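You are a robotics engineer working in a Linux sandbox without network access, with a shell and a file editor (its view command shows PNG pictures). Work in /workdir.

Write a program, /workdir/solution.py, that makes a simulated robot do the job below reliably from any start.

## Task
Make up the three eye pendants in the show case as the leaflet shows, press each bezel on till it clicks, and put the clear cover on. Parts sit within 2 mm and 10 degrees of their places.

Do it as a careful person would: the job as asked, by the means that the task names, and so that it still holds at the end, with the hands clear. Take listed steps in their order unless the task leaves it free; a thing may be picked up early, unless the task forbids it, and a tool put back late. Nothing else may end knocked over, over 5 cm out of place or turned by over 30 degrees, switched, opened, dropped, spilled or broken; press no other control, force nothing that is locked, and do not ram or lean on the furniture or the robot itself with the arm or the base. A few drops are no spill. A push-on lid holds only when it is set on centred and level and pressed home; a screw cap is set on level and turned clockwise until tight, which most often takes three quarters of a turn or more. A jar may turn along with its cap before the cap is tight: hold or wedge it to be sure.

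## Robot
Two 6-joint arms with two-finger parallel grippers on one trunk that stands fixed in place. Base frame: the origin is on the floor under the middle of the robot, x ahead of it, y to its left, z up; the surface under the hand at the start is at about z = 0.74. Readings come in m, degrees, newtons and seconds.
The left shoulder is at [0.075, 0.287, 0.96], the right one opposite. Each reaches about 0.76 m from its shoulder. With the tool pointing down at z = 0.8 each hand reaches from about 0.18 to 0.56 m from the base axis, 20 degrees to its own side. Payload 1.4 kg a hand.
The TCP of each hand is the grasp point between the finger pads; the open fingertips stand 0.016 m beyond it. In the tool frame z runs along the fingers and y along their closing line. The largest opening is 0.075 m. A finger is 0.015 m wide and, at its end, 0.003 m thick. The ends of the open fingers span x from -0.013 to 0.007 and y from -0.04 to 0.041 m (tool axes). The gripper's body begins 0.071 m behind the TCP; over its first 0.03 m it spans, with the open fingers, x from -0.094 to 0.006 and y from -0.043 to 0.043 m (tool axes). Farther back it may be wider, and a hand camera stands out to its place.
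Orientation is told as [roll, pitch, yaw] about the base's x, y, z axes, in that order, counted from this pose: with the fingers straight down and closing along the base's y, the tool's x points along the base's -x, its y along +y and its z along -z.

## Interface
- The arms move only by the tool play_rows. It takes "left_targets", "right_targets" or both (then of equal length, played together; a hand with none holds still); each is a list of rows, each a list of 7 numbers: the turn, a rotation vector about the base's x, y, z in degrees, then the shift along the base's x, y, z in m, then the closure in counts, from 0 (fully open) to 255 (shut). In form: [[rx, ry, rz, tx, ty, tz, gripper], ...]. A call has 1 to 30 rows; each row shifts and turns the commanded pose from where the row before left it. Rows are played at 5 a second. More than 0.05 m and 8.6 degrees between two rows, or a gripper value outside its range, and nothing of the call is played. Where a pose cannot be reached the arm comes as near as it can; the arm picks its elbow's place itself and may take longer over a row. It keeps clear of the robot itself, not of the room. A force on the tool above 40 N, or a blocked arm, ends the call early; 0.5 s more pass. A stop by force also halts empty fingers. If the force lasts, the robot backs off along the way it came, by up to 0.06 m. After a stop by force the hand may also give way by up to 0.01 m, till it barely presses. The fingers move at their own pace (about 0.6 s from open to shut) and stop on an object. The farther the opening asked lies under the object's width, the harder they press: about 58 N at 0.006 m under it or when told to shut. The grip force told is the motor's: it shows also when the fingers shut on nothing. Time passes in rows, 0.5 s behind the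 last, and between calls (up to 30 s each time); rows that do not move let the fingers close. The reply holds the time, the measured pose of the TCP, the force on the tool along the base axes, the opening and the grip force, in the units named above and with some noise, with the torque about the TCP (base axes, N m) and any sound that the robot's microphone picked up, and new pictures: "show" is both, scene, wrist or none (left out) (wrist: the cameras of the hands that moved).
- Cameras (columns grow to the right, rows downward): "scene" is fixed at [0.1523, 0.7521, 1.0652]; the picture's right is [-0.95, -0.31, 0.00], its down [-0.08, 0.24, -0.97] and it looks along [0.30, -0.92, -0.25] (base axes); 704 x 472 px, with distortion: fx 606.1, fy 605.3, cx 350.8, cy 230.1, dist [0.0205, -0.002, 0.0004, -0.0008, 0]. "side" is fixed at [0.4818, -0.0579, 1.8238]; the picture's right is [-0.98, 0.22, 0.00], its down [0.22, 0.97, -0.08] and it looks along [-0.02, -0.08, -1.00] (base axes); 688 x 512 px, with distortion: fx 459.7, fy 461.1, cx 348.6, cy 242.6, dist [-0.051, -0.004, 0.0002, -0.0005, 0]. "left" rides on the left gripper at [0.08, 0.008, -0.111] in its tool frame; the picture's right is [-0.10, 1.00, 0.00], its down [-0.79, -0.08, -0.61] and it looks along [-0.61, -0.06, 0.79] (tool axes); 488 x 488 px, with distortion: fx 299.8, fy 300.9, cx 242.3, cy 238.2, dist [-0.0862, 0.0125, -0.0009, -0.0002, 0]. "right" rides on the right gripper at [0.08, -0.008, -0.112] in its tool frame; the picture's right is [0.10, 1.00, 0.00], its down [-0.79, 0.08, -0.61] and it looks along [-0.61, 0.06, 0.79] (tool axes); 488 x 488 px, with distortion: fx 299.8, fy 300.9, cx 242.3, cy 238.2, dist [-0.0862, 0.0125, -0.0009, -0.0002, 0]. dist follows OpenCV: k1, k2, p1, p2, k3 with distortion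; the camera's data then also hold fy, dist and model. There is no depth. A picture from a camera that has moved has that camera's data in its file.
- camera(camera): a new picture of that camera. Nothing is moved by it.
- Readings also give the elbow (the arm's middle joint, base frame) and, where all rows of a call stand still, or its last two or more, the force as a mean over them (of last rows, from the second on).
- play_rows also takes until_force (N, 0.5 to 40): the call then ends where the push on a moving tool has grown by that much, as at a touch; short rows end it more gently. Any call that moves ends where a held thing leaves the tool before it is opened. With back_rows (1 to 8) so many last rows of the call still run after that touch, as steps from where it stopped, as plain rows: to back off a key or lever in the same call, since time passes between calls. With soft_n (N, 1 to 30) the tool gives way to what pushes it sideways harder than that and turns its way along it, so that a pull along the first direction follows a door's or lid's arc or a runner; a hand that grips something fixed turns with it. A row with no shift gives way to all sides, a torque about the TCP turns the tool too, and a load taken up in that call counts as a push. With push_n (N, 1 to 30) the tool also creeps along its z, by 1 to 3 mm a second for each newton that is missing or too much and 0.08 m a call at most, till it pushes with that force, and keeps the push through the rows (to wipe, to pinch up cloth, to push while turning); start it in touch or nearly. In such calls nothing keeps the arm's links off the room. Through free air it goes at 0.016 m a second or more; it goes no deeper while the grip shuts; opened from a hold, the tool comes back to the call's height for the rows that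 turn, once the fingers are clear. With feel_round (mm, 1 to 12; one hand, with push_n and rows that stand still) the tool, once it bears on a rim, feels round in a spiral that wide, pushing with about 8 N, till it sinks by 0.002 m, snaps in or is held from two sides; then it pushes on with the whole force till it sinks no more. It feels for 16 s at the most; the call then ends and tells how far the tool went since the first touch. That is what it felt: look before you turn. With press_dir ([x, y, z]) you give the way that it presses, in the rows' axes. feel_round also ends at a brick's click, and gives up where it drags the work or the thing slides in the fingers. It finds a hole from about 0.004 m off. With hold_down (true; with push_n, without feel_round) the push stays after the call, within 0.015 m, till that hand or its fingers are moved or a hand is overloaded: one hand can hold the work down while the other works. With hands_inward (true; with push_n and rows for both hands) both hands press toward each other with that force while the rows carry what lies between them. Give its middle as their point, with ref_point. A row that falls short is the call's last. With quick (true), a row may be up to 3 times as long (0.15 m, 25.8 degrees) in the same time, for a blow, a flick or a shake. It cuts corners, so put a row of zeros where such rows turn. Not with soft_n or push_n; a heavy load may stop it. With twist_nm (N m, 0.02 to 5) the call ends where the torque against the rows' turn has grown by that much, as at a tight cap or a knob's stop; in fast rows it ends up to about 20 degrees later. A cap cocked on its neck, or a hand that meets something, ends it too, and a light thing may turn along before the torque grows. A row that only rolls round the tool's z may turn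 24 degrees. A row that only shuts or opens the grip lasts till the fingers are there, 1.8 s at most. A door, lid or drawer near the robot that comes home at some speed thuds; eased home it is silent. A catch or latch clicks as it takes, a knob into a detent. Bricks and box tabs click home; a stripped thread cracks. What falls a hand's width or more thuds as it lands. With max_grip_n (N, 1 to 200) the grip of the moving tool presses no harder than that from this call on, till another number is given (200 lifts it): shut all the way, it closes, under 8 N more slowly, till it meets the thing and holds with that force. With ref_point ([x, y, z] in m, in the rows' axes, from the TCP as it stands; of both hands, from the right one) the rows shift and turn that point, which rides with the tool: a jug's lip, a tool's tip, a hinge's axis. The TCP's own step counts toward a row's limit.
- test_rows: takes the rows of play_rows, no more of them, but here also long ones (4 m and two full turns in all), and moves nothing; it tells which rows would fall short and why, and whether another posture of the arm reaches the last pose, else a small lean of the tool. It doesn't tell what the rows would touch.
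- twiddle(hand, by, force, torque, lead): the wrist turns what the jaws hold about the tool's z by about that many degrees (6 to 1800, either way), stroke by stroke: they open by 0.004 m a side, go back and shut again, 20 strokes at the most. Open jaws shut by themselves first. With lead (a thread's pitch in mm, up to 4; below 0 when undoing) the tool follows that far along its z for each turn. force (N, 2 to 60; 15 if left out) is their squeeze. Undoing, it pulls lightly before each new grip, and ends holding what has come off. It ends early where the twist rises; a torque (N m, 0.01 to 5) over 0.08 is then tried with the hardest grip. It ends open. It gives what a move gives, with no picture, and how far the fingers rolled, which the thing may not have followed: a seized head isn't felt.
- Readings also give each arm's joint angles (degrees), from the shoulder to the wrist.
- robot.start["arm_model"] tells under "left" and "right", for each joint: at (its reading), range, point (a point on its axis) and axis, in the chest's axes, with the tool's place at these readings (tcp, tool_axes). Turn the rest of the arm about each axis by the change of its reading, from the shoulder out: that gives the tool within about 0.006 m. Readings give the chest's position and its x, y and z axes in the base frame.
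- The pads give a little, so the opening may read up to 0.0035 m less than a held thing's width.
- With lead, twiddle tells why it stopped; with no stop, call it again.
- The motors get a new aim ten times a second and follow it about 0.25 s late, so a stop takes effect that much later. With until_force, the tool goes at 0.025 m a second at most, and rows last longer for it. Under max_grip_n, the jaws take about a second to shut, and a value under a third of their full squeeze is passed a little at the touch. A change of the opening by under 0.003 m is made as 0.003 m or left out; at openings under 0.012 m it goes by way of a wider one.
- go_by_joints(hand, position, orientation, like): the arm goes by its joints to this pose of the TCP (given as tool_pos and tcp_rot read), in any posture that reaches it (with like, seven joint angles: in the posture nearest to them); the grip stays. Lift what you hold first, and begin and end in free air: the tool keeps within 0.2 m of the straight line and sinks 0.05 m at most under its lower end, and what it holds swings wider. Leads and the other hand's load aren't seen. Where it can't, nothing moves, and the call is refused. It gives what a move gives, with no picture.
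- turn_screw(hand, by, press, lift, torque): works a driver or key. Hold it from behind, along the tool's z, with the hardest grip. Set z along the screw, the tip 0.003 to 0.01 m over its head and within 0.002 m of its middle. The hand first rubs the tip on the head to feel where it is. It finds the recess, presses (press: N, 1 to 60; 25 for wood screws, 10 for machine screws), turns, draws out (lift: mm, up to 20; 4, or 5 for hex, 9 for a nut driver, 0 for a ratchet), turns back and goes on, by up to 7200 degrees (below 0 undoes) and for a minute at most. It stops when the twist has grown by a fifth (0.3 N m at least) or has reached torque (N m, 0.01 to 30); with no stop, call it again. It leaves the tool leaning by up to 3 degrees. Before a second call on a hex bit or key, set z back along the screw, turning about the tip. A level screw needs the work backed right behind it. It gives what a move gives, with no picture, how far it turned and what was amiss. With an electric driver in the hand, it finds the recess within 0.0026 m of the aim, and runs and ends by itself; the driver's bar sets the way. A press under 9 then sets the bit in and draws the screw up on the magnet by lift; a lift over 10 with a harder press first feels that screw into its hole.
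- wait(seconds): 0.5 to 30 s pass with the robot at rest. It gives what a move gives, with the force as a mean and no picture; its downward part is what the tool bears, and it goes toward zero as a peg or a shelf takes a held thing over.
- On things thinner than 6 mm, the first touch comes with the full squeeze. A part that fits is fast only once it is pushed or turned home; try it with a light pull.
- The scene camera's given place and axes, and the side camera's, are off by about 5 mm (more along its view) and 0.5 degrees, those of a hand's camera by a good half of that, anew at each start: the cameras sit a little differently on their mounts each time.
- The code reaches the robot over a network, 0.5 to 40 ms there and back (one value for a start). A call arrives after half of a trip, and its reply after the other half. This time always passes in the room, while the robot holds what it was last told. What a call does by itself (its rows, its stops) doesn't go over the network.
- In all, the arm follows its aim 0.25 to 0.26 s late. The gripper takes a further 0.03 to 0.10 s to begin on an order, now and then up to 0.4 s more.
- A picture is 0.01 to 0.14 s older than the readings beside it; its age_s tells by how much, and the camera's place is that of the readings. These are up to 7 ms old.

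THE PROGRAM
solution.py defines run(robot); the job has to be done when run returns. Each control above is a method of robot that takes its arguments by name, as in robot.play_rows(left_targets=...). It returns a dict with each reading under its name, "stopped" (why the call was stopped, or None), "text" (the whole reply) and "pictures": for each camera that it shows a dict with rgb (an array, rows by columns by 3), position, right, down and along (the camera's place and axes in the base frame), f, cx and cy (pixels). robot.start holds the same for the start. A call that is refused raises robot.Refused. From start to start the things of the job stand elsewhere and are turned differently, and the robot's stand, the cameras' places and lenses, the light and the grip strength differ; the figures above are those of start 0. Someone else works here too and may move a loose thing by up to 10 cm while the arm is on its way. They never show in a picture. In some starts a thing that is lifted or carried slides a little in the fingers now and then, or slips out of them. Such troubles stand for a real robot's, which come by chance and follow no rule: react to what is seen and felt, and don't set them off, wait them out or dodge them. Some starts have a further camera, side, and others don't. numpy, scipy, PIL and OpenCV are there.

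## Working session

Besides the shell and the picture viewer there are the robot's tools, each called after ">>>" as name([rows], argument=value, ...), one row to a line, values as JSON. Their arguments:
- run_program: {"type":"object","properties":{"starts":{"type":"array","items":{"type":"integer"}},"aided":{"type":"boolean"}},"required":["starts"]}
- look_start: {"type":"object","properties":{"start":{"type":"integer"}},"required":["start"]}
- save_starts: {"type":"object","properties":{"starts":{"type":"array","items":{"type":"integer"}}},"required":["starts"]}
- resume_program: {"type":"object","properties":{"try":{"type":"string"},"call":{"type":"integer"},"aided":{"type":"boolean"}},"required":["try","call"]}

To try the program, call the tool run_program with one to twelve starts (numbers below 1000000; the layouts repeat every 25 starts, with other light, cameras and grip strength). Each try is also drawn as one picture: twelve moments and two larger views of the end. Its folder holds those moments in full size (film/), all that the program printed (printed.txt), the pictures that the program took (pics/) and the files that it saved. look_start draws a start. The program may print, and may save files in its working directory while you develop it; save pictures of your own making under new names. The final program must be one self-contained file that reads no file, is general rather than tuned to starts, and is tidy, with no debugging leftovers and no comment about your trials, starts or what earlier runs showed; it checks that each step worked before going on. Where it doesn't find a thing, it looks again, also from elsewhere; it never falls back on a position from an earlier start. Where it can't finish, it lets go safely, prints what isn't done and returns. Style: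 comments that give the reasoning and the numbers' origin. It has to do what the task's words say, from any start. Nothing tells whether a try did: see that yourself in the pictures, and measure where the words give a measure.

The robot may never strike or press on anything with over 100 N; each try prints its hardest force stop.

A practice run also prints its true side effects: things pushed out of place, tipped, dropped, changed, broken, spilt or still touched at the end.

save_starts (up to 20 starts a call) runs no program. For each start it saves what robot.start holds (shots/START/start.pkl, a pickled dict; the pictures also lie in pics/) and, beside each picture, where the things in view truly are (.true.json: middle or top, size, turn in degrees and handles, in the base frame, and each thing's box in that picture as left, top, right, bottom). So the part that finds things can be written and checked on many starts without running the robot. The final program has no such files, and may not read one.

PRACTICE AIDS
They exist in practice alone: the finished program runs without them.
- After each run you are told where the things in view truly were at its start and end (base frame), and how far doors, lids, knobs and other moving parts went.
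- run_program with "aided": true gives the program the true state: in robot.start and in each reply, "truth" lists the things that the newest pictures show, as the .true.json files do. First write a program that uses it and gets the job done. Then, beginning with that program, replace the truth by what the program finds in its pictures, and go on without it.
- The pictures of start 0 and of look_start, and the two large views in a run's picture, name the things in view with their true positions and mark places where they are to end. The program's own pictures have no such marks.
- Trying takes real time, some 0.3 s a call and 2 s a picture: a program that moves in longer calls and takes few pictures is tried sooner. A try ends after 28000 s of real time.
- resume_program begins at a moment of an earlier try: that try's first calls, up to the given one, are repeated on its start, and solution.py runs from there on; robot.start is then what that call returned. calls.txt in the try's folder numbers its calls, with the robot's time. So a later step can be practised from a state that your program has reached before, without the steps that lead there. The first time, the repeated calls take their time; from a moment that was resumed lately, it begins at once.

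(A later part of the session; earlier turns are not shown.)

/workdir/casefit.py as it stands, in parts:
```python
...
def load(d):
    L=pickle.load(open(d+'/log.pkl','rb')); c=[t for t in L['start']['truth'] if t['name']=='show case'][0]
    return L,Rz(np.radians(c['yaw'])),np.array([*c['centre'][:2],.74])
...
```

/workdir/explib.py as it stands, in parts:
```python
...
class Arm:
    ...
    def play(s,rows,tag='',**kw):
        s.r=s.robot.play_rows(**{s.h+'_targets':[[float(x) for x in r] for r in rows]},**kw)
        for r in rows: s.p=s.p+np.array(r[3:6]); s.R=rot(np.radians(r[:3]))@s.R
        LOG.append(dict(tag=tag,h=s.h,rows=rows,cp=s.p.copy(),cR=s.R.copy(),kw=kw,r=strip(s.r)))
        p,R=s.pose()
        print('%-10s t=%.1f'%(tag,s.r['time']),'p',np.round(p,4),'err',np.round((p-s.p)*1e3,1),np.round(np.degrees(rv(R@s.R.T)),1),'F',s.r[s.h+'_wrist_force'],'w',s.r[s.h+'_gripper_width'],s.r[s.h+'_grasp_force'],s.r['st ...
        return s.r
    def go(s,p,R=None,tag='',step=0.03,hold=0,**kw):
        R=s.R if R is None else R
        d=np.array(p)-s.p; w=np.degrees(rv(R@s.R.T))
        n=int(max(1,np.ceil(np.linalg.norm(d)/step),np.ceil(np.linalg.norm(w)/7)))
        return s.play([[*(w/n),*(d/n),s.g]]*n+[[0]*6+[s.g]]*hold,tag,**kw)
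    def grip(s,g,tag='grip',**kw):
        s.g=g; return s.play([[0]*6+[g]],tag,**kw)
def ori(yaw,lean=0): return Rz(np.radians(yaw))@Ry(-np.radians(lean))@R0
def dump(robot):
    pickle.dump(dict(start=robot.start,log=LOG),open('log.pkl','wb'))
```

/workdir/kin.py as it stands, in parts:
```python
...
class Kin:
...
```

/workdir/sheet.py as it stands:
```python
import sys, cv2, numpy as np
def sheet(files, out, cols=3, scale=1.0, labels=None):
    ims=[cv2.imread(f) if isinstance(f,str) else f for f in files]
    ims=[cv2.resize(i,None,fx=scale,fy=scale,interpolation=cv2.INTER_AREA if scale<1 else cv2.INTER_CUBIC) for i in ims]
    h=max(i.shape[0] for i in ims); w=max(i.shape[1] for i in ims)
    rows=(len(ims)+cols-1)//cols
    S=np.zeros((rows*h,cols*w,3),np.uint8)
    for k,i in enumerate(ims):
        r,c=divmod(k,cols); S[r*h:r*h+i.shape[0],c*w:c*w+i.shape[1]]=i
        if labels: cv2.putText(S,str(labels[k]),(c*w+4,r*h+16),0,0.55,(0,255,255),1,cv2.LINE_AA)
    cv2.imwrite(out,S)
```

View /workdir/tmp/a.png

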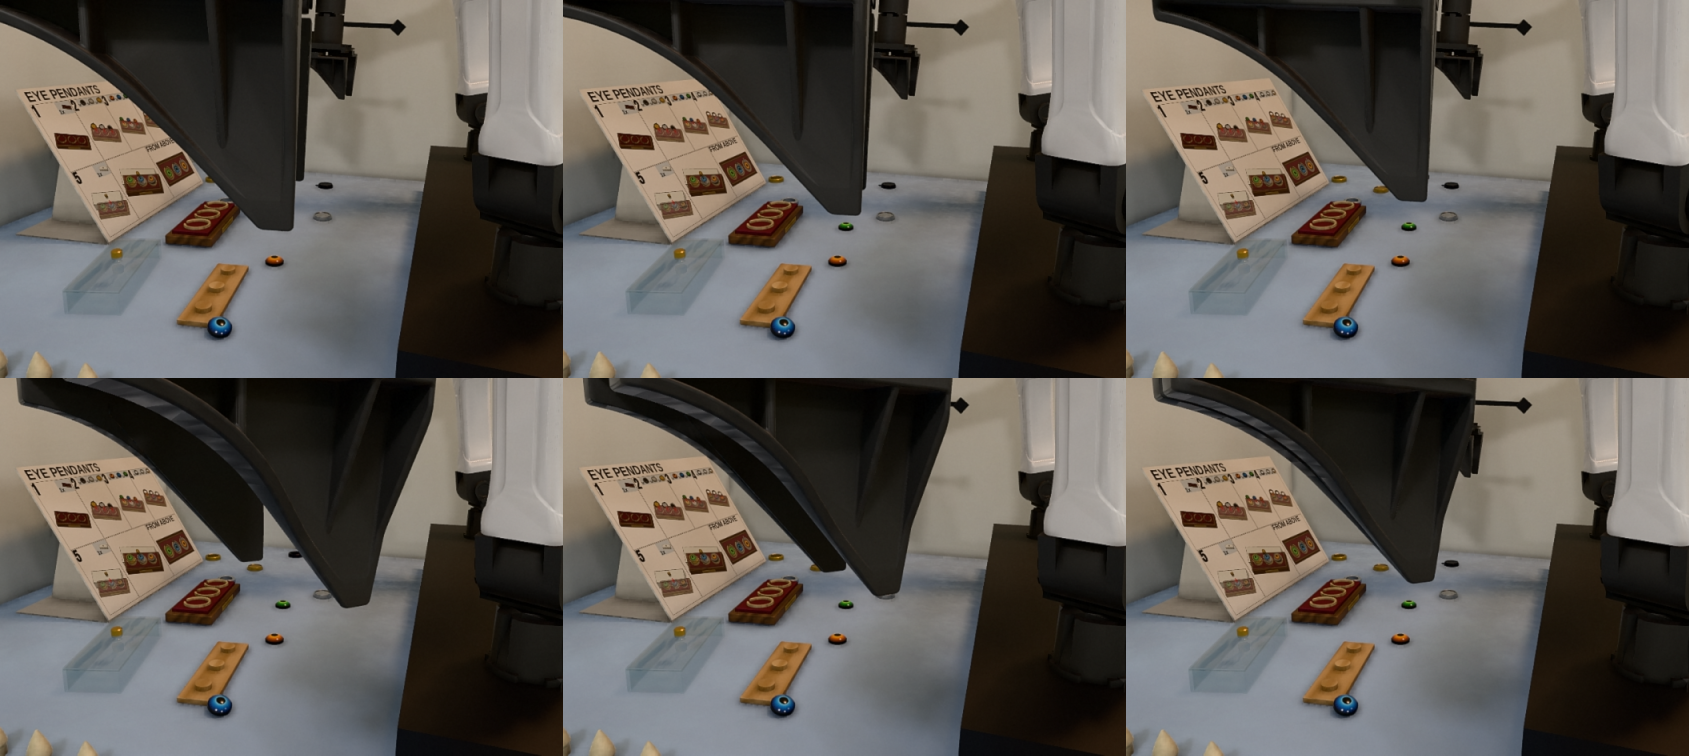

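View /workdir/tmp/b.png

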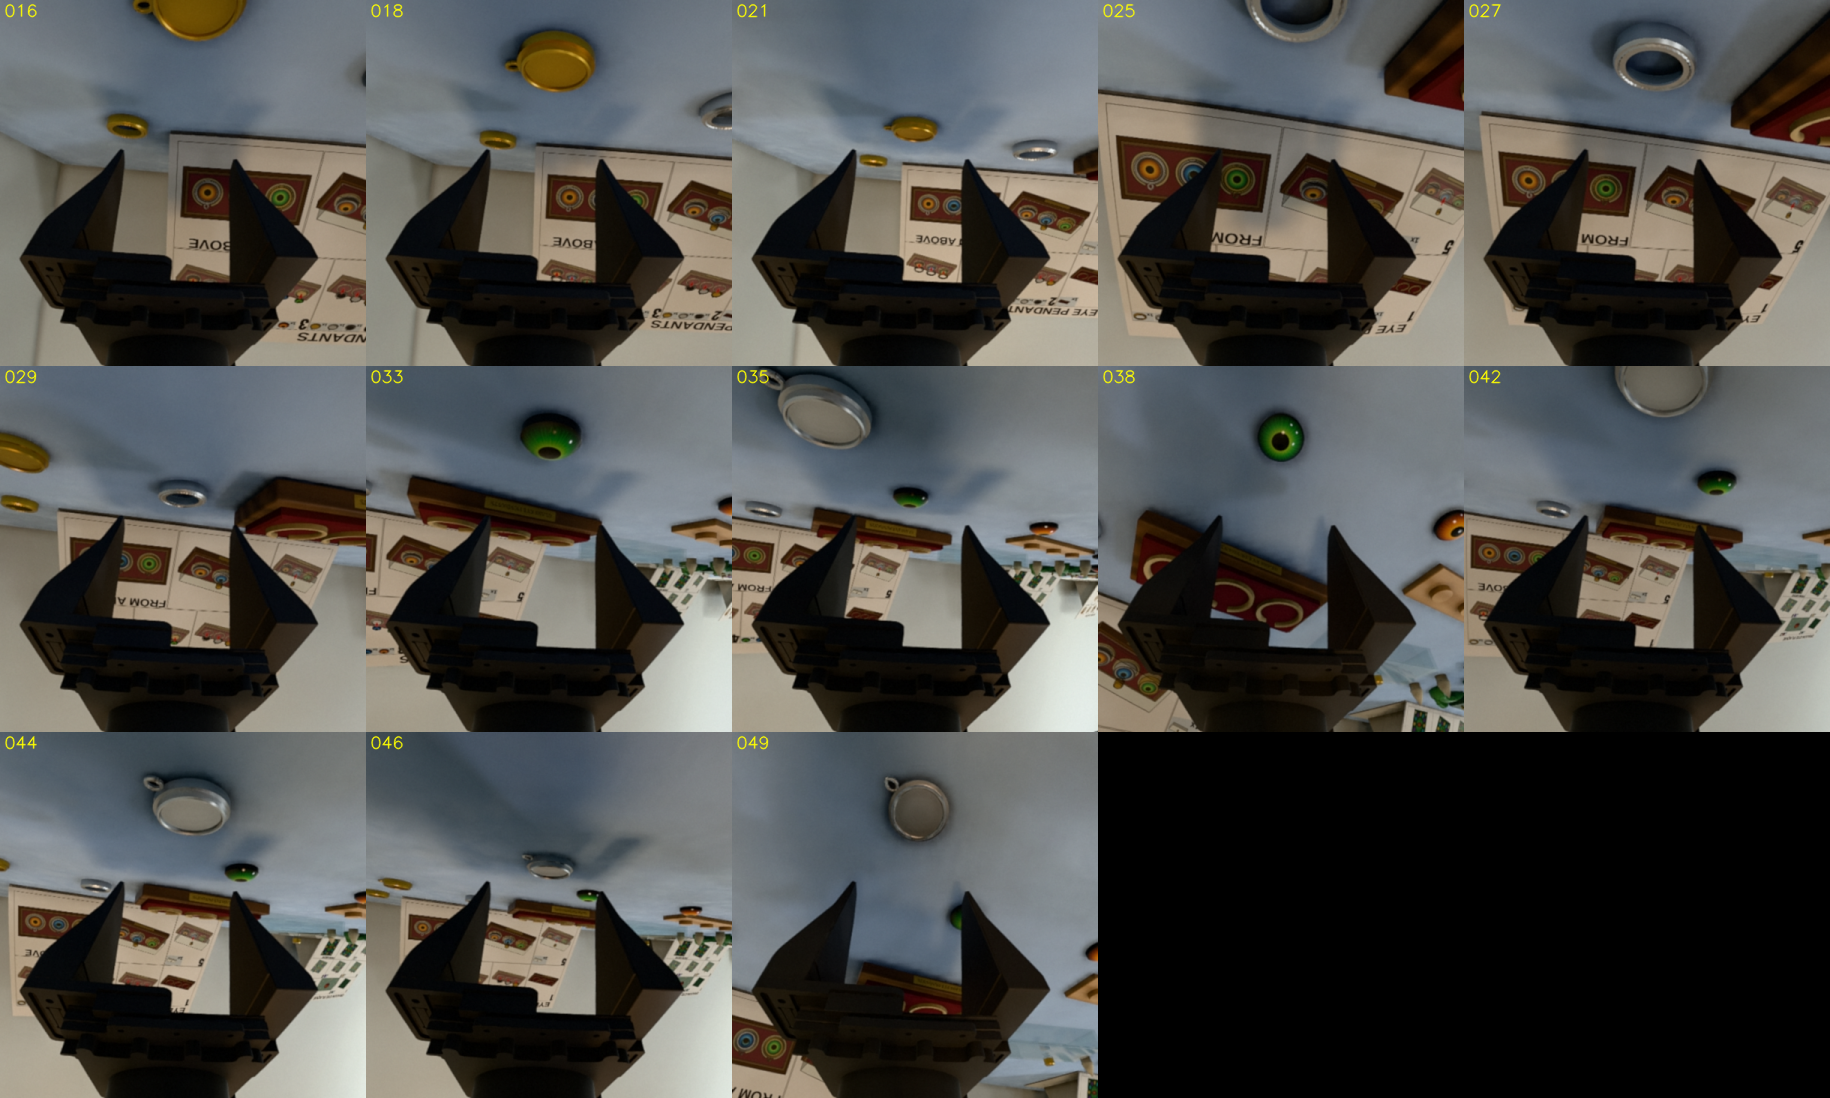

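```bash
cd /workdir; python -c "
from sheet import sheet
import cv2,numpy as np
def crop(n,cam,cx,cy,w,h,s):
    im=cv2.imread('runs/008_start0/pics/%03d_%s.png'%(n,cam))
    im=cv2.getRectSubPix(im,(w,h),(cx,cy)); im=cv2.resize(im,None,fx=s,fy=s,interpolation=cv2.INTER_CUBIC)
    im=(255*(im/255.)**0.7).astype(np.uint8)
    return im[::-1,::-1].copy() if cam!='scene' else im
ims=[crop(18,'right',250,82,140,110,4),crop(27,'right',255,76,140,110,4),crop(33,'right',247,95,140,110,4),crop(44,'right',250,100,140,110,4),crop(49,'right',247,105,140,110,4),crop(5,'scene',355,215,140,110,4)]
sheet(ims,'tmp/a.png',3)
"
```

```text
(no output)
```

View /workdir/tmp/a.png

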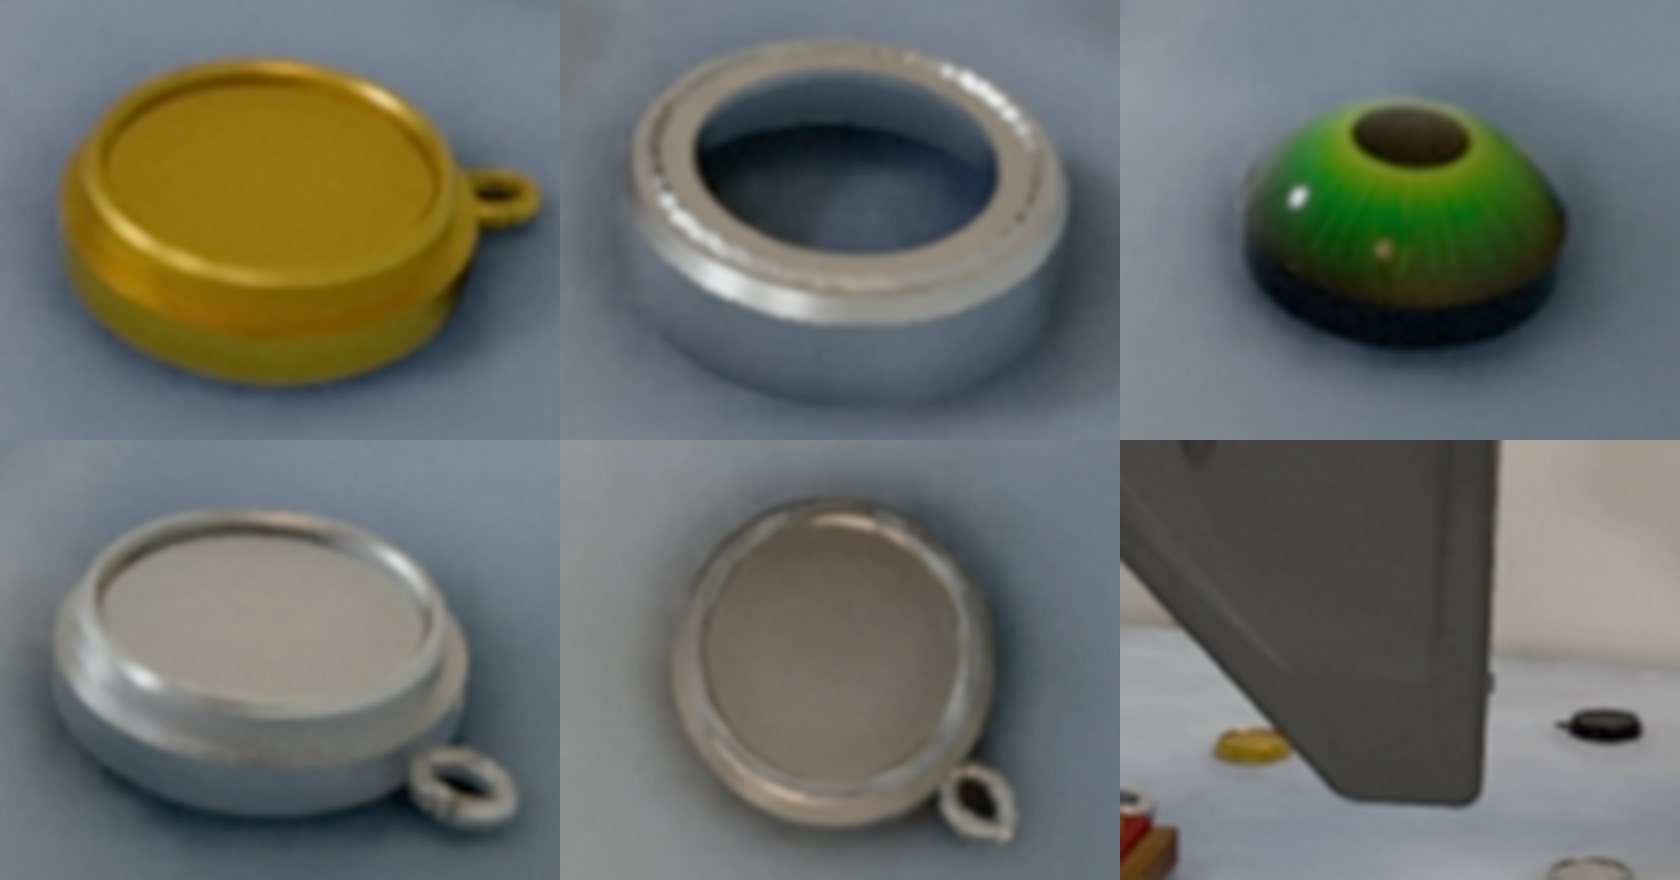

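```bash
cd /workdir; cat casefit.py casetool.py; python -c "
import pickle
L=pickle.load(open('runs/008_start0/log.pkl','rb'))['log']
r=L[37]['r']
for t in r['truth']: print(t)
print(r['text'])
"
```

```text
import pickle,glob,json,sys
from vis import *
np.set_printoptions(precision=2,suppress=True,linewidth=170)
G=dict(a=.096,b=.043,zb=.018,pa=.087,pb=.033,zp=.025,S=.054,Ro=.0235,Rt=.0215,Ri=.02,zm=.027,zt=.030,cy=0.,py=0.,by=0.)
def case_edges(G,eye):
    phi=np.radians(np.linspace(90+28,450-28,40)); X=[];T=[];W=[];K=[]
    prof=[(G['Ro'],G['zp']),(G['Ro'],G['zt']),(G['Rt'],G['zt']),(G['Ri'],G['zm']),(G['Ri'],G['zp'])]
    for i in(-1,0,1):
        for sg in(1,-1):
            x,t=circle_env(prof,phi,eye,sg,(i*G['S'],G['cy'])); X.append(x);T.append(t);W.append(np.tile([0,-sg,0],(len(x),1)));K.append(np.full(len(x),0 if sg>0 else 1))
    x,t,low=box_edges(G['pa'],G['pb'],G['zb'],G['zp'],eye,cy=G['py']); X.append(x);T.append(t);W.append(np.tile([0,1,0],(len(x),1)));K.append(2+low)
    x,t,low=box_edges(G['a'],G['b'],0,G['zb'],eye,cy=G['by']); X.append(x);T.append(t);W.append(np.tile([0,0,1],(len(x),1)))
    hid=hits_box(x,eye,np.array([-G['pa']-.002,-G['pb']-.002,0]),np.array([G['pa']+.002,G['pb']+.002,G['zp']]))
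    K.append(np.where(hid,-1,4+low))
    return np.vstack(X),np.vstack(T),np.vstack(W).astype(float),np.concatenate(K)
def gmask(cam):
    m=((cam.img.max(2)<75)&(cam.img.max(2)-cam.img.min(2)<22)).astype(np.uint8); m[:170]=0
    m=cv2.morphologyEx(m,cv2.MORPH_OPEN,np.ones((3,3))); m[360:]=1
    return cv2.dilate(m,np.ones((9,9)))>0
def fit(cam,R,t,G,ranges=(14,10,7,5,3,2,2),bad=None):
    for rng in ranges:
        X,T,W,K=case_edges(G,-R.T@t); Xc=X@R.T+t; uv,n=normals(cam,Xc,T@R.T)
        hit,st=search(cam,uv,n,W,rng,bad); ok=(st>np.where(K<2,12,6))&(K>=0)
        for it in range(5):
            Xc=X@R.T+t; r=((hit-cam.px(Xc))*n).sum(1); c=t
            J=np.array([((cam.px(Xc+1e-5*np.cross(e,Xc-c))-cam.px(Xc))*n).sum(1)/1e-5 for e in np.eye(3)]+[((cam.px(Xc+1e-6*e)-cam.px(Xc))*n).sum(1)/1e-6 for e in np.eye(3)]).T
            w=ok/(1+(r/(0.2*rng))**2)*np.where(K==5,.2,1)
            d=np.linalg.solve(J.T@(J*w[:,None])+np.diag([100]*3+[1e3]*3),J.T@(w*r)); R=rot(d[:3])@R; t=t+d[3:]
    return R,t,dict(hit=hit,n=n,ok=ok,r=r,K=K,uv=uv)
def load(d):
    L=pickle.load(open(d+'/log.pkl','rb')); c=[t for t in L['start']['truth'] if t['name']=='show case'][0]
    return L,Rz(np.radians(c['yaw'])),np.array([*c['centre'][:2],.74])
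def draw(cam,o,sc=2):
    im=cv2.resize(np.clip(cam.img[...,::-1],0,255).astype(np.uint8),None,fx=sc,fy=sc,interpolation=cv2.INTER_CUBIC)
    for p,k,r in zip(o['uv'],o['ok'],o['r']): cv2.circle(im,tuple(np.round(((p+.5)*sc-.5)*8).astype(int)),8,(0,255,0) if k and abs(r)<.7 else (255,0,255),-1,cv2.LINE_AA,3)
    return im
if __name__=='__main__':
    from sheet import sheet
    L,Rw,tw=load('runs/005_start5'); ims=[]
    for e in L['log']:
        if e['tag']!='case':continue
        cam=Cam(e['r']['pictures'][e['h']]); R=cam.R.T@Rw; t=cam.R.T@(tw-cam.p)
        R1,t1,o=fit(cam,R,t,G,bad=gmask(cam))
        if len(ims)<3: ims.append(draw(cam,o,1.5)[:480])
        if len(ims)==3 and 0: break
        Rc=Rw@R1.T; pc=tw-Rc@t1
        tcp=np.array(e['r'][e['h']+'_tool_pos']); tt=pc+Rc@cam.R.T@(tcp-cam.p)
        print(e['h'],o['ok'].sum(),(np.abs(o['r'][o['ok']])<.7).mean().round(2),'rot',np.degrees(rv(Rc@cam.R.T)),'tcp',(tt-tcp)*1e3)
    sheet(ims,'tmp/a.png',3)
from casefit import *
import casefit
G.update(cy=-.003,b=.043,pb=.0328,pa=.087,Ro=.0247,Ri=.0199,Rt=.0206,S=.0565,zp=.026,zb=.0173,zm=.0292)
src=open('casebundle.py').read(); mode='chroma'
exec(src[src.index('_ce='):src.index('D=[]')])
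def truecam(pic,Rw,tw):
    cam=Cam(pic); cam.img*=150/np.percentile(cam.img[:300,:,2],75); bad=gmask(cam); R,t=coarse(cam,Rw,tw,bad)
    R,t,o=fit(cam,R,t,G,(8,6,4,3,2,2),bad); Rc=Rw@R.T
    return cam,Rc,tw-Rc@t,o
{'name': 'show case', 'centre': [0.56, -0.04, 0.755], 'size': [0.192, 0.086, 0.03], 'yaw': -82.0, 'tilt': 0, 'foot_top_z': [0.74, 0.77]}
{'name': 'locket back', 'centre': [0.564, -0.315, 0.744], 'size': [0.039, 0.048, 0.009], 'yaw': -163.0, 'tilt': 0, 'foot_top_z': [0.74, 0.749]}
{'name': 'locket eye', 'centre': [0.418, -0.084, 0.746], 'size': [0.03, 0.03, 0.012], 'yaw': -24.0, 'tilt': 0, 'foot_top_z': [0.74, 0.752]}
{'name': 'locket back', 'centre': [0.358, -0.172, 0.744], 'size': [0.039, 0.048, 0.009], 'yaw': 165.0, 'tilt': 0, 'foot_top_z': [0.74, 0.749]}
{'name': 'locket eye', 'centre': [0.378, 0.284, 0.75], 'size': [0.03, 0.03, 0.012], 'yaw': 85.0, 'tilt': 20, 'foot_top_z': [0.738, 0.763]}
{'name': 'locket back', 'centre': [0.413, -0.406, 0.744], 'size': [0.039, 0.048, 0.009], 'yaw': -103.0, 'tilt': 0, 'foot_top_z': [0.74, 0.749]}
{'name': 'locket eye', 'centre': [0.381, 0.073, 0.746], 'size': [0.03, 0.03, 0.012], 'yaw': 158.0, 'tilt': 0, 'foot_top_z': [0.74, 0.752]}
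{'name': 'case cover', 'centre': [0.575, 0.21, 0.766], 'size': [0.182, 0.074, 0.052], 'yaw': -75.0, 'tilt': 0, 'foot_top_z': [0.74, 0.791]}
{'name': 'snap bezel', 'centre': [0.703, -0.366, 0.745], 'size': [0.041, 0.041, 0.009], 'yaw': -13.0, 'tilt': 0, 'foot_top_z': [0.74, 0.749]}
{'name': 'snap bezel', 'centre': [0.586, -0.192, 0.745], 'size': [0.041, 0.041, 0.009], 'yaw': 145.0, 'tilt': 0, 'foot_top_z': [0.74, 0.749]}
{'name': 'snap bezel', 'centre': [0.505, -0.467, 0.745], 'size': [0.041, 0.041, 0.009], 'yaw': -143.0, 'tilt': 0, 'foot_top_z': [0.74, 0.749]}
{'name': 'drying board', 'centre': [0.424, 0.198, 0.747], 'size': [0.17, 0.05, 0.015], 'yaw': -82.0, 'tilt': 0, 'foot_top_z': [0.74, 0.755]}
{'name': 'clay horn', 'centre': [0.45, 0.43, 0.76], 'size': [0.022, 0.022, 0.04], 'yaw': -90.0, 'tilt': 0, 'foot_top_z': [0.74, 0.78]}
{'name': 'clay horn', 'centre': [0.508, 0.43, 0.76], 'size': [0.022, 0.022, 0.04], 'yaw': -90.0, 'tilt': 0, 'foot_top_z': [0.74, 0.78]}
{'name': 'dragon eye', 'centre': [0.45, 0.555, 0.75], 'size': [0.05, 0.05, 0.02], 'yaw': -65.0, 'tilt': 0, 'foot_top_z': [0.74, 0.76]}
{'name': 'clay horn', 'centre': [0.566, 0.43, 0.76], 'size': [0.022, 0.022, 0.04], 'yaw': -90.0, 'tilt': 0, 'foot_top_z': [0.74, 0.78]}
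time: 49.8
left_tool_pos: [0.2883, 0.3166, 0.9778]
left_tcp_rot: [0.1, -0.7, -51.7]
left_wrist_force: [-0.6, -1.0, 0.9]
left_moment: [-0.01, 0.03, 0.02]
left_gripper_width: 0.0749
left_grasp_force: 0.1
left_joint angles: [3.7, -3.9, 0.0, 108.8, 74.6, 89.6, -48.0]
left_elbow: [0.062, 0.3001, 1.2229]
right_tool_pos: [0.3975, -0.1557, 0.7799]
right_tcp_rot: [-0.1, -42.3, 23.1]
right_wrist_force: [-1.0, 0.4, 0.6]
right_moment: [0.01, 0.03, 0.0]
right_gripper_width: 0.0749
right_grasp_force: 0.0
right_joint angles: [23.2, 20.8, 0.0, 143.5, -26.7, 90.2, 0.1]
right_elbow: [0.1641, -0.2552, 1.2068]
right joints allow a turn about the tool's z of: [120.0, -120.0]
chest position: [0.0, 0.0001, 0.9599]
chest axes: [[1.0, 0.0, 0.0], [0.0, 1.0, 0.0], [0.0, 0.0, 1.0]]
```

```bash
cd /workdir; cat casebundle.py an2.py an4.py reach.py
```

```text
from casefit import *
import casefit
from sheet import sheet
G.update(cy=-.003,pb=.033,pa=.088,Ro=.025,Ri=.0203,Rt=.0215,S=.058,zp=.0255,zb=.0175,zm=.029)
mode=sys.argv[1]
_ce=casefit.case_edges
def ce(G,eye):
    X,T,W,K=_ce(G,eye)
    if mode=='chroma':
        W[K==0]=[1,-1.15,0];W[K==1]=[-1,1.15,0];W[(K==2)|(K==3)]=[-.5,1.3,0]
    return X,T,W,K
casefit.case_edges=ce
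def coarse(cam,Rw,tw,bad):
    # shift search on a rectified map
    res=.001; xs=np.arange(-130,131)*res; ys=np.arange(-80,81)*res
    X=np.stack([*np.meshgrid(xs,ys),np.full((len(ys),len(xs)),.028)],-1)
    uv=cam.proj(X@Rw.T+tw); I=cam.sample(uv); red=np.clip(((I[...,0]-I[...,1])/(I[...,0]+I[...,1]+10)-.3)/.2,0,1)
    ij=np.clip(np.round(uv).astype(int),0,487); ok=(uv>0).all(-1)&(uv<487).all(-1)&~bad[ij[...,1],ij[...,0]]
    F=((red-.35)*ok).astype(np.float32); best=(-1,)
    for a in np.radians([-8,-4,0,4,8]):
      for sc in(.93,1,1.07):
        x,y=np.meshgrid(np.arange(-100,101)*res/sc,np.arange(-50,51)*res/sc); x,y=np.cos(a)*x+np.sin(a)*y,-np.sin(a)*x+np.cos(a)*y
        r=np.hypot(np.abs(np.abs(x)-.0285)-.0285,y-G['cy']); t=np.where((abs(x)<G['pa'])&(abs(y)<G['pb'])&(np.abs(r-.0225)>.0025),1.,-1.).astype(np.float32)
        M=cv2.matchTemplate(F,t,cv2.TM_CCORR); _,v,_,l=cv2.minMaxLoc(M)
        if v>best[0] or len(best)==1: best=(v,a,sc,l)
    v,a,sc,l=best; Rn=Rw@Rz(a); c=tw+Rw@[(l[0]-30)*res,(l[1]-30)*res,.028]; c=cam.p+(c-cam.p)/sc
    return cam.R.T@Rn,cam.R.T@(c-[0,0,.028]-cam.p)
D=[]
for s in(5,9,10,21):
    L,Rw,tw=load(f'runs/005_start{s}')
    for e in L['log']:
        if e['tag']!='case':continue
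        cam=Cam(e['r']['pictures'][e['h']]); cam.img*=150/np.percentile(cam.img[:300,:,2],75); bad=gmask(cam); R,t=coarse(cam,Rw,tw,bad)
        D.append(dict(s=s,e=e,cam=cam,bad=bad,R=R,t=t,Rw=Rw,tw=tw))
keys=['b','zb','pa','pb','zp','S','Ro','Rt','Ri','zm','cy','py','by']
for rnd,rg in enumerate([(8,6,4),(6,4,3),(6,4,3),(4,3),(4,3),(3,2),(3,2),(3,2),(3,2),(2,),(2,),(2,),(2,),(2,)]):
    H=np.eye(len(keys))*1e5;g=np.zeros(len(keys));rs=[]
    for d in D:
        cam=d['cam']; R,t,o=fit(cam,d['R'],d['t'],G,rg,d['bad']); d.update(R=R,t=t,o=o)
        eye=-R.T@t; X=ce(G,eye)[0]; Xc=X@R.T+t; n=o['n']; u0=cam.px(Xc); r=((o['hit']-u0)*n).sum(1)
        J=np.array([((cam.px(Xc+1e-5*np.cross(e,Xc-t))-u0)*n).sum(1)/1e-5 for e in np.eye(3)]+[((cam.px(Xc+1e-6*e)-u0)*n).sum(1)/1e-6 for e in np.eye(3)]).T
        JG=np.clip(np.array([((cam.px(ce({**G,k:G[k]+1e-6},eye)[0]@R.T+t)-u0)*n).sum(1)/1e-6 for k in keys]).T,-6000,6000)
        w=o['ok']/(1+(r/(.25*rg[-1]))**2)*np.where(o['K']==5,.2,1)
        A=J.T@(J*w[:,None])+1e-3*np.eye(6);B=J.T@(JG*w[:,None]);Ai=np.linalg.inv(A)
        H+=JG.T@(JG*w[:,None])-B.T@Ai@B; g+=JG.T@(w*r)-B.T@Ai@J.T@(w*r); rs.append(np.c_[r,o['K']][o['ok']])
    dd=np.linalg.solve(H,g)
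    for k,v in zip(keys,dd):G[k]+=v
    rs=np.vstack(rs)
    if rnd in(0,4,8,11,13): print({k:round(float(v)*1e3,2) for k,v in G.items()},[round(float(np.median(np.abs(rs[rs[:,1]==k,0]))),2) for k in range(6)])
sheet([draw(d['cam'],d['o'],1.5)[:480] for d in D[::30]],'tmp/a.png',3)
out=[]
for d in D:
    e=d['e'];o=d['o'];out.append(dict(s=d['s'],h=e['h'],r={k:v for k,v in e['r'].items() if k not in('pictures','truth')},cp=e['cp'],cR=e['cR'],camp=d['cam'].p,camR=d['cam'].R,R=d['R'],t=d['t'],Rw=d['Rw'],tw=d['tw'],good=int((o['ok']&(np.abs(o['r'])<.7)).sum())))
pickle.dump(out,open(f'tmp/poses_{mode}.pkl','wb'))
import pickle,sys
from vis import *
from scipy.optimize import least_squares
np.set_printoptions(precision=2,suppress=True,linewidth=190)
D=pickle.load(open('tmp/poses_chroma.pkl','rb'))
S=pickle.load(open('shots/0/start.pkl','rb'))
KK={h:Kin(S['arm_model'][h]) for h in('left','right')}
def grav(k,q):
    p,R,J,pt,ax=k.fk(q,True)
    # point masses: upper arm, forearm, wrist, hand
    C=[((pt[1]+pt[2])/2,1.3,1),((pt[2]+pt[3])/2,1.0,2),(pt[3]*.3+pt[4]*.7,.45,3),(p-.044*R[:,0]-.166*R[:,2],.4,4),(p-.04*R[:,0]-.10*R[:,2],.7,5)]
    return np.array([sum(np.cross(c-pt[j],[0,0,-9.81*m])@ax[j] for c,m,l in C if l>=j) for j in range(6)])
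for d in D:
    k=KK[d['h']];h=d['h'];q=np.radians(d['r'][h+'_joint angles'])[k.J]
    d['tcp']=np.array(d['r'][h+'_tool_pos']); d['Rt']=Rotation.from_euler('xyz',d['r'][h+'_tcp_rot'],degrees=True).as_matrix()@R0
    d['q']=q; d['J']=k.fk(q,True)[2]; d['tau']=grav(k,q); d['dq']=k.ik(d['cp'],d['cR'],q)[0]-q; d['t']=d['t']*1.003
for i,d in enumerate(D):
    d['mv']=np.sign(d['q']-D[i-1]['q']) if i%22 else np.sign(d['dq'])
def fitm(Ds,feat,verbose=False):
    nf=len(feat(Ds[0])); 
    def res(x,full=False):
        out=[]
        for d in Ds:
            hi=int(d['h']=='right'); y=x[3+hi*(6+6*nf):][:6+6*nf]
            dq=(y[6:].reshape(nf,6)*feat(d)).sum(0); tw=d['J']@dq
            Rc=rot(tw[3:])@d['camR']@rot(y[:3]); pc=d['tcp']+tw[:3]+rot(tw[3:])@(d['camp']-d['tcp']+d['camR']@y[3:6])
            Rw=Rz(x[2])@d['Rw']; t=d['tw']+[x[0],x[1],0]
            Rm=Rw@d['R'].T; pm=t-Rm@d['t']; a=d['camR'].T@(d['tcp']-d['camp'])+[0,0,.03]
            out.append(np.r_[np.degrees(rv(Rm@Rc.T))/.15,(pm+Rm@a-pc-Rc@a)/.0003])
        out=np.array(out)
        if full: return out
        pr=[x[:3]/[.0003,.0003,.005]]
        for hi in(0,1):
            y=x[3+hi*(6+6*nf):][:6+6*nf]; pr+=[y[:3]/.007,y[3:6]/.003,y[6:]/.05]
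        return np.r_[out.ravel(),np.concatenate(pr)]
    x=least_squares(res,np.zeros(3+2*(6+6*nf)),loss='soft_l1',x_scale=.01).x
    r=res(x,True)*([.15]*3+[.3]*3)
    print('  n',len(Ds),'mad',1.48*np.median(np.abs(r),0),'rms',r.std(0))
    if verbose:
        for hi in(0,1):
            y=x[3+hi*(6+6*nf):][:6+6*nf]; print('   cam',np.degrees(y[:3]),y[3:6]*1e3,*np.degrees(y[6:].reshape(nf,6)))
    return r
if __name__=='__main__':
  for name,feat in (('off',lambda d:np.ones((1,6))),('off+grav',lambda d:np.array([np.ones(6),d['tau']])),('off+grav+mv',lambda d:np.array([np.ones(6),d['tau'],d['mv']])),('off+grav+mv+sg',lambda d:np.array([np.ones(6),d['tau'],d['mv']*[1,0,0,1,1,1],np.tanh(d['tau']/.05)*[0,0,0,1,1,1]]))):
    print(name)
    for s in(5,9,10,21): fitm([d for d in D if d['s']==s and d['good']>170],feat,'mv' in name)
import pickle,numpy as np,cv2
from kin import *
def qest(k,r,h):
    q=np.radians(r[h+'_joint angles'])[k.J]; p,R,J,_,_=k.fk(q,True)
    Rm=Rotation.from_euler('xyz',r[h+'_tcp_rot'],degrees=True).as_matrix()@R0
    A=np.vstack([J[:3]/1e-4,J[3:]/np.radians(.07),np.eye(6)/np.radians(.035)]); b=np.r_[(np.array(r[h+'_tool_pos'])-p)/1e-4,rv(Rm@R.T)/np.radians(.07),np.zeros(6)]
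    return q+np.linalg.lstsq(A,b,rcond=None)[0]
if __name__=='__main__':
    im=np.full((4*300,5*380,3),255,np.uint8)
    for si,s in enumerate((1,4)):
        L=pickle.load(open(f'runs/006_start{s}/log.pkl','rb')); k=Kin(L['start']['arm_model']['right'])
        for j in range(5):
            E=[e for e in L['log'] if e['tag']=='j%d'%j]
            for pi in(0,1):
                Q=[];C=[]
                for e in E[pi*23:pi*23+23]:
                    q=qest(k,e['r'],'right');Q.append(q);C.append(k.ik(e['cp'],e['cR'],q)[0])
                Q=np.degrees(Q)[:,j];C=np.degrees(C)[:,j];c0=C[-1];sc=[100,50,66,66,100][j]
                o=np.array([j*380+190,(2*si+pi)*300+150]); P=(np.c_[(C-c0)*sc,-(Q-c0)*sc]+o).astype(np.int32)
                cv2.line(im,tuple(o+[-140,140]),tuple(o+[140,-140]),(200,200,200))
                for g in(-1,-.5,0,.5,1): cv2.line(im,tuple((o+[-150,g*sc]).astype(int)),tuple((o+[150,g*sc]).astype(int)),(230,230,230))
                cv2.polylines(im,[P],False,(200,0,0),1,cv2.LINE_AA)
                for p in P: cv2.circle(im,tuple(p),2,(0,0,255),-1)
                cv2.putText(im,f's{s} pose{pi} J{j+1} (grid .5deg)',tuple(o-[180,130]),0,.5,(0,0,0))
    cv2.imwrite('tmp/a.png',im)
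import numpy as np,pickle
from kin import *
s=pickle.load(open('shots/0/start.pkl','rb'));k=Kin(s['arm_model']['right'])
def ikc(p,R):
    # closed form, right arm. J5 axis/J6 axis intersect at W5
    z=R[:,2]; W5=p-R[:,0]*0.044-z*0.1662
    d=W5-[.06,-.3,.96]; q1=np.arctan2(d[1],d[0]); Rl=Rz(-q1)@R; zl=Rl[:,2]
    q5=np.arcsin(np.clip(zl[1],-1,1)); ph=np.arctan2(zl[0],zl[2])%(2*np.pi)
    u=np.array([np.sin(ph),0,np.cos(ph)]); W=Rz(-q1)@d-0.0741*u-[.02,0,0]
    D=np.hypot(W[0],W[2]); 
    if D>0.5135: return None
    e=np.arccos((D*D-.264**2-.25224**2)/(2*.264*.25224)); q2=np.arctan2(W[0],W[2])-np.arctan2(.25224*np.sin(e),.264+.25224*np.cos(e))
    q3=e+np.radians(13.76); q4=ph-q2-q3
    x0=np.array([np.cos(ph),0,-np.sin(ph)]); y0=np.cross(zl,x0); q6=np.arctan2(Rl[:,0]@y0,Rl[:,0]@x0)
    q=np.degrees([q1,q2,q3,q4,q5,q6])
    if abs(q[3])>86 or abs(q[5])>115: return None
    return q
print('psi\\th',' '.join('%4d'%t for t in range(-50,55,10)))
for ps in range(0,181,15):
    row=[]
    for th in range(-50,55,10):
        best=0
        R=Rz(np.radians(ps))@Ry(-np.radians(th))@R0
        for r in np.arange(0.3,0.78,0.005):
            if ikc(np.array([.06+r,-.3,.743])-0.014*R[:,2],R) is not None: best=r
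        row.append(best)
    print('%5d '%ps,' '.join('%4.0f'%(1000*r) for r in row))
```

```bash
cd /workdir
cat > e6.py <<'E'
def run(robot):
    import builtins
    a=Arm(robot,'right'); k=Kin(robot.start['arm_model']['right'])
    global print
    out=open('out.txt','w'); print=lambda *x: builtins.print(*x,file=out)
    a.grip(142)
    for r,az,lean in((.35,4,0),(.35,4,20),(.5,-10,20),(.62,-17,35)):
        R=ori(az,lean); P=np.array([.06+r*np.cos(np.radians(az)),-.3+r*np.sin(np.radians(az)),.74])-.016*R[:,2]
        a.go([a.p[0],a.p[1],.83],tag='up')
        a.go(P+[0,0,.07],R,'pre'); a.go(P+[0,0,.015],R,'pre')
        for i in range(26):
            rr=a.go(a.p-[0,0,.003],R,'step',hold=2,**({'show':'wrist'} if i%6==0 else {}))
            if rr['stopped'] or abs(rr['right_wrist_force'][2])>24: break
        print(rr['text'])
        a.go(P+[0,0,.02],R,'back',step=.01,hold=2)
        a.go(P+[0,0,0],R,'pre',step=.01,hold=2)
        rr=a.play([[0]*6+[a.g]]*15,'push',push_n=25,press_dir=[0,0,-1],show='wrist'); print(rr['text'])
        rr=a.play([[0]*6+[a.g]]*3,'still'); 
        a.go(P+[0,0,.05],R,'back',step=.01,hold=2)
    dump(robot); out.close()
E
cat kin.py explib.py e6.py > solution.py
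```

```text
(no output)
```

>>> run_program(starts=[0], aided=true)

```text
start 0: the program ran to its end; ended at 107 s after 81 calls; force stops 1, the hardest at 41 N; side effects: none; picture: runs/009_start0/film.png
truly, at the start (base frame, m): show case middle [0.56, -0.04, 0.755], turned -82.0 degrees; locket back middle [0.564, -0.315, 0.744], turned -163.0 degrees; locket eye middle [0.418, -0.084, 0.746], turned -24.0 degrees; locket back middle [0.358, -0.172, 0.744], turned 165.0 degrees; locket eye middle [0.378, 0.284, 0.75], turned 85.0 degrees; locket back middle [0.413, -0.406, 0.744], turned -103.0 degrees; locket eye middle [0.381, 0.073, 0.746], turned 158.0 degrees; case cover middle [0.575, 0.21, 0.766], turned -75.0 degrees; snap bezel middle [0.703, -0.366, 0.745], turned -13.0 degrees; snap bezel middle [0.586, -0.192, 0.745], turned 145.0 degrees; snap bezel middle [0.505, -0.467, 0.745], turned -143.0 degrees; drying board middle [0.424, 0.198, 0.747], turned -82.0 degrees
truly, at the end (base frame, m): show case middle [0.56, -0.04, 0.755], turned -82.0 degrees; locket back middle [0.564, -0.315, 0.744], turned -163.0 degrees; locket eye middle [0.418, -0.084, 0.746], turned -24.0 degrees; locket back middle [0.358, -0.172, 0.744], turned 165.0 degrees; locket eye middle [0.378, 0.284, 0.75], turned 85.0 degrees; locket back middle [0.413, -0.406, 0.744], turned -103.0 degrees; locket eye middle [0.381, 0.073, 0.746], turned 158.0 degrees; case cover middle [0.575, 0.21, 0.766], turned -75.0 degrees; snap bezel middle [0.703, -0.366, 0.745], turned -13.0 degrees; snap bezel middle [0.586, -0.192, 0.745], turned 145.0 degrees; snap bezel middle [0.505, -0.467, 0.745], turned -143.0 degrees; drying board middle [0.424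, 0.198, 0.747], turned -82.0 degrees; leaflet middle [0.791, -0.108, 0.873], turned -86.0 degrees
```

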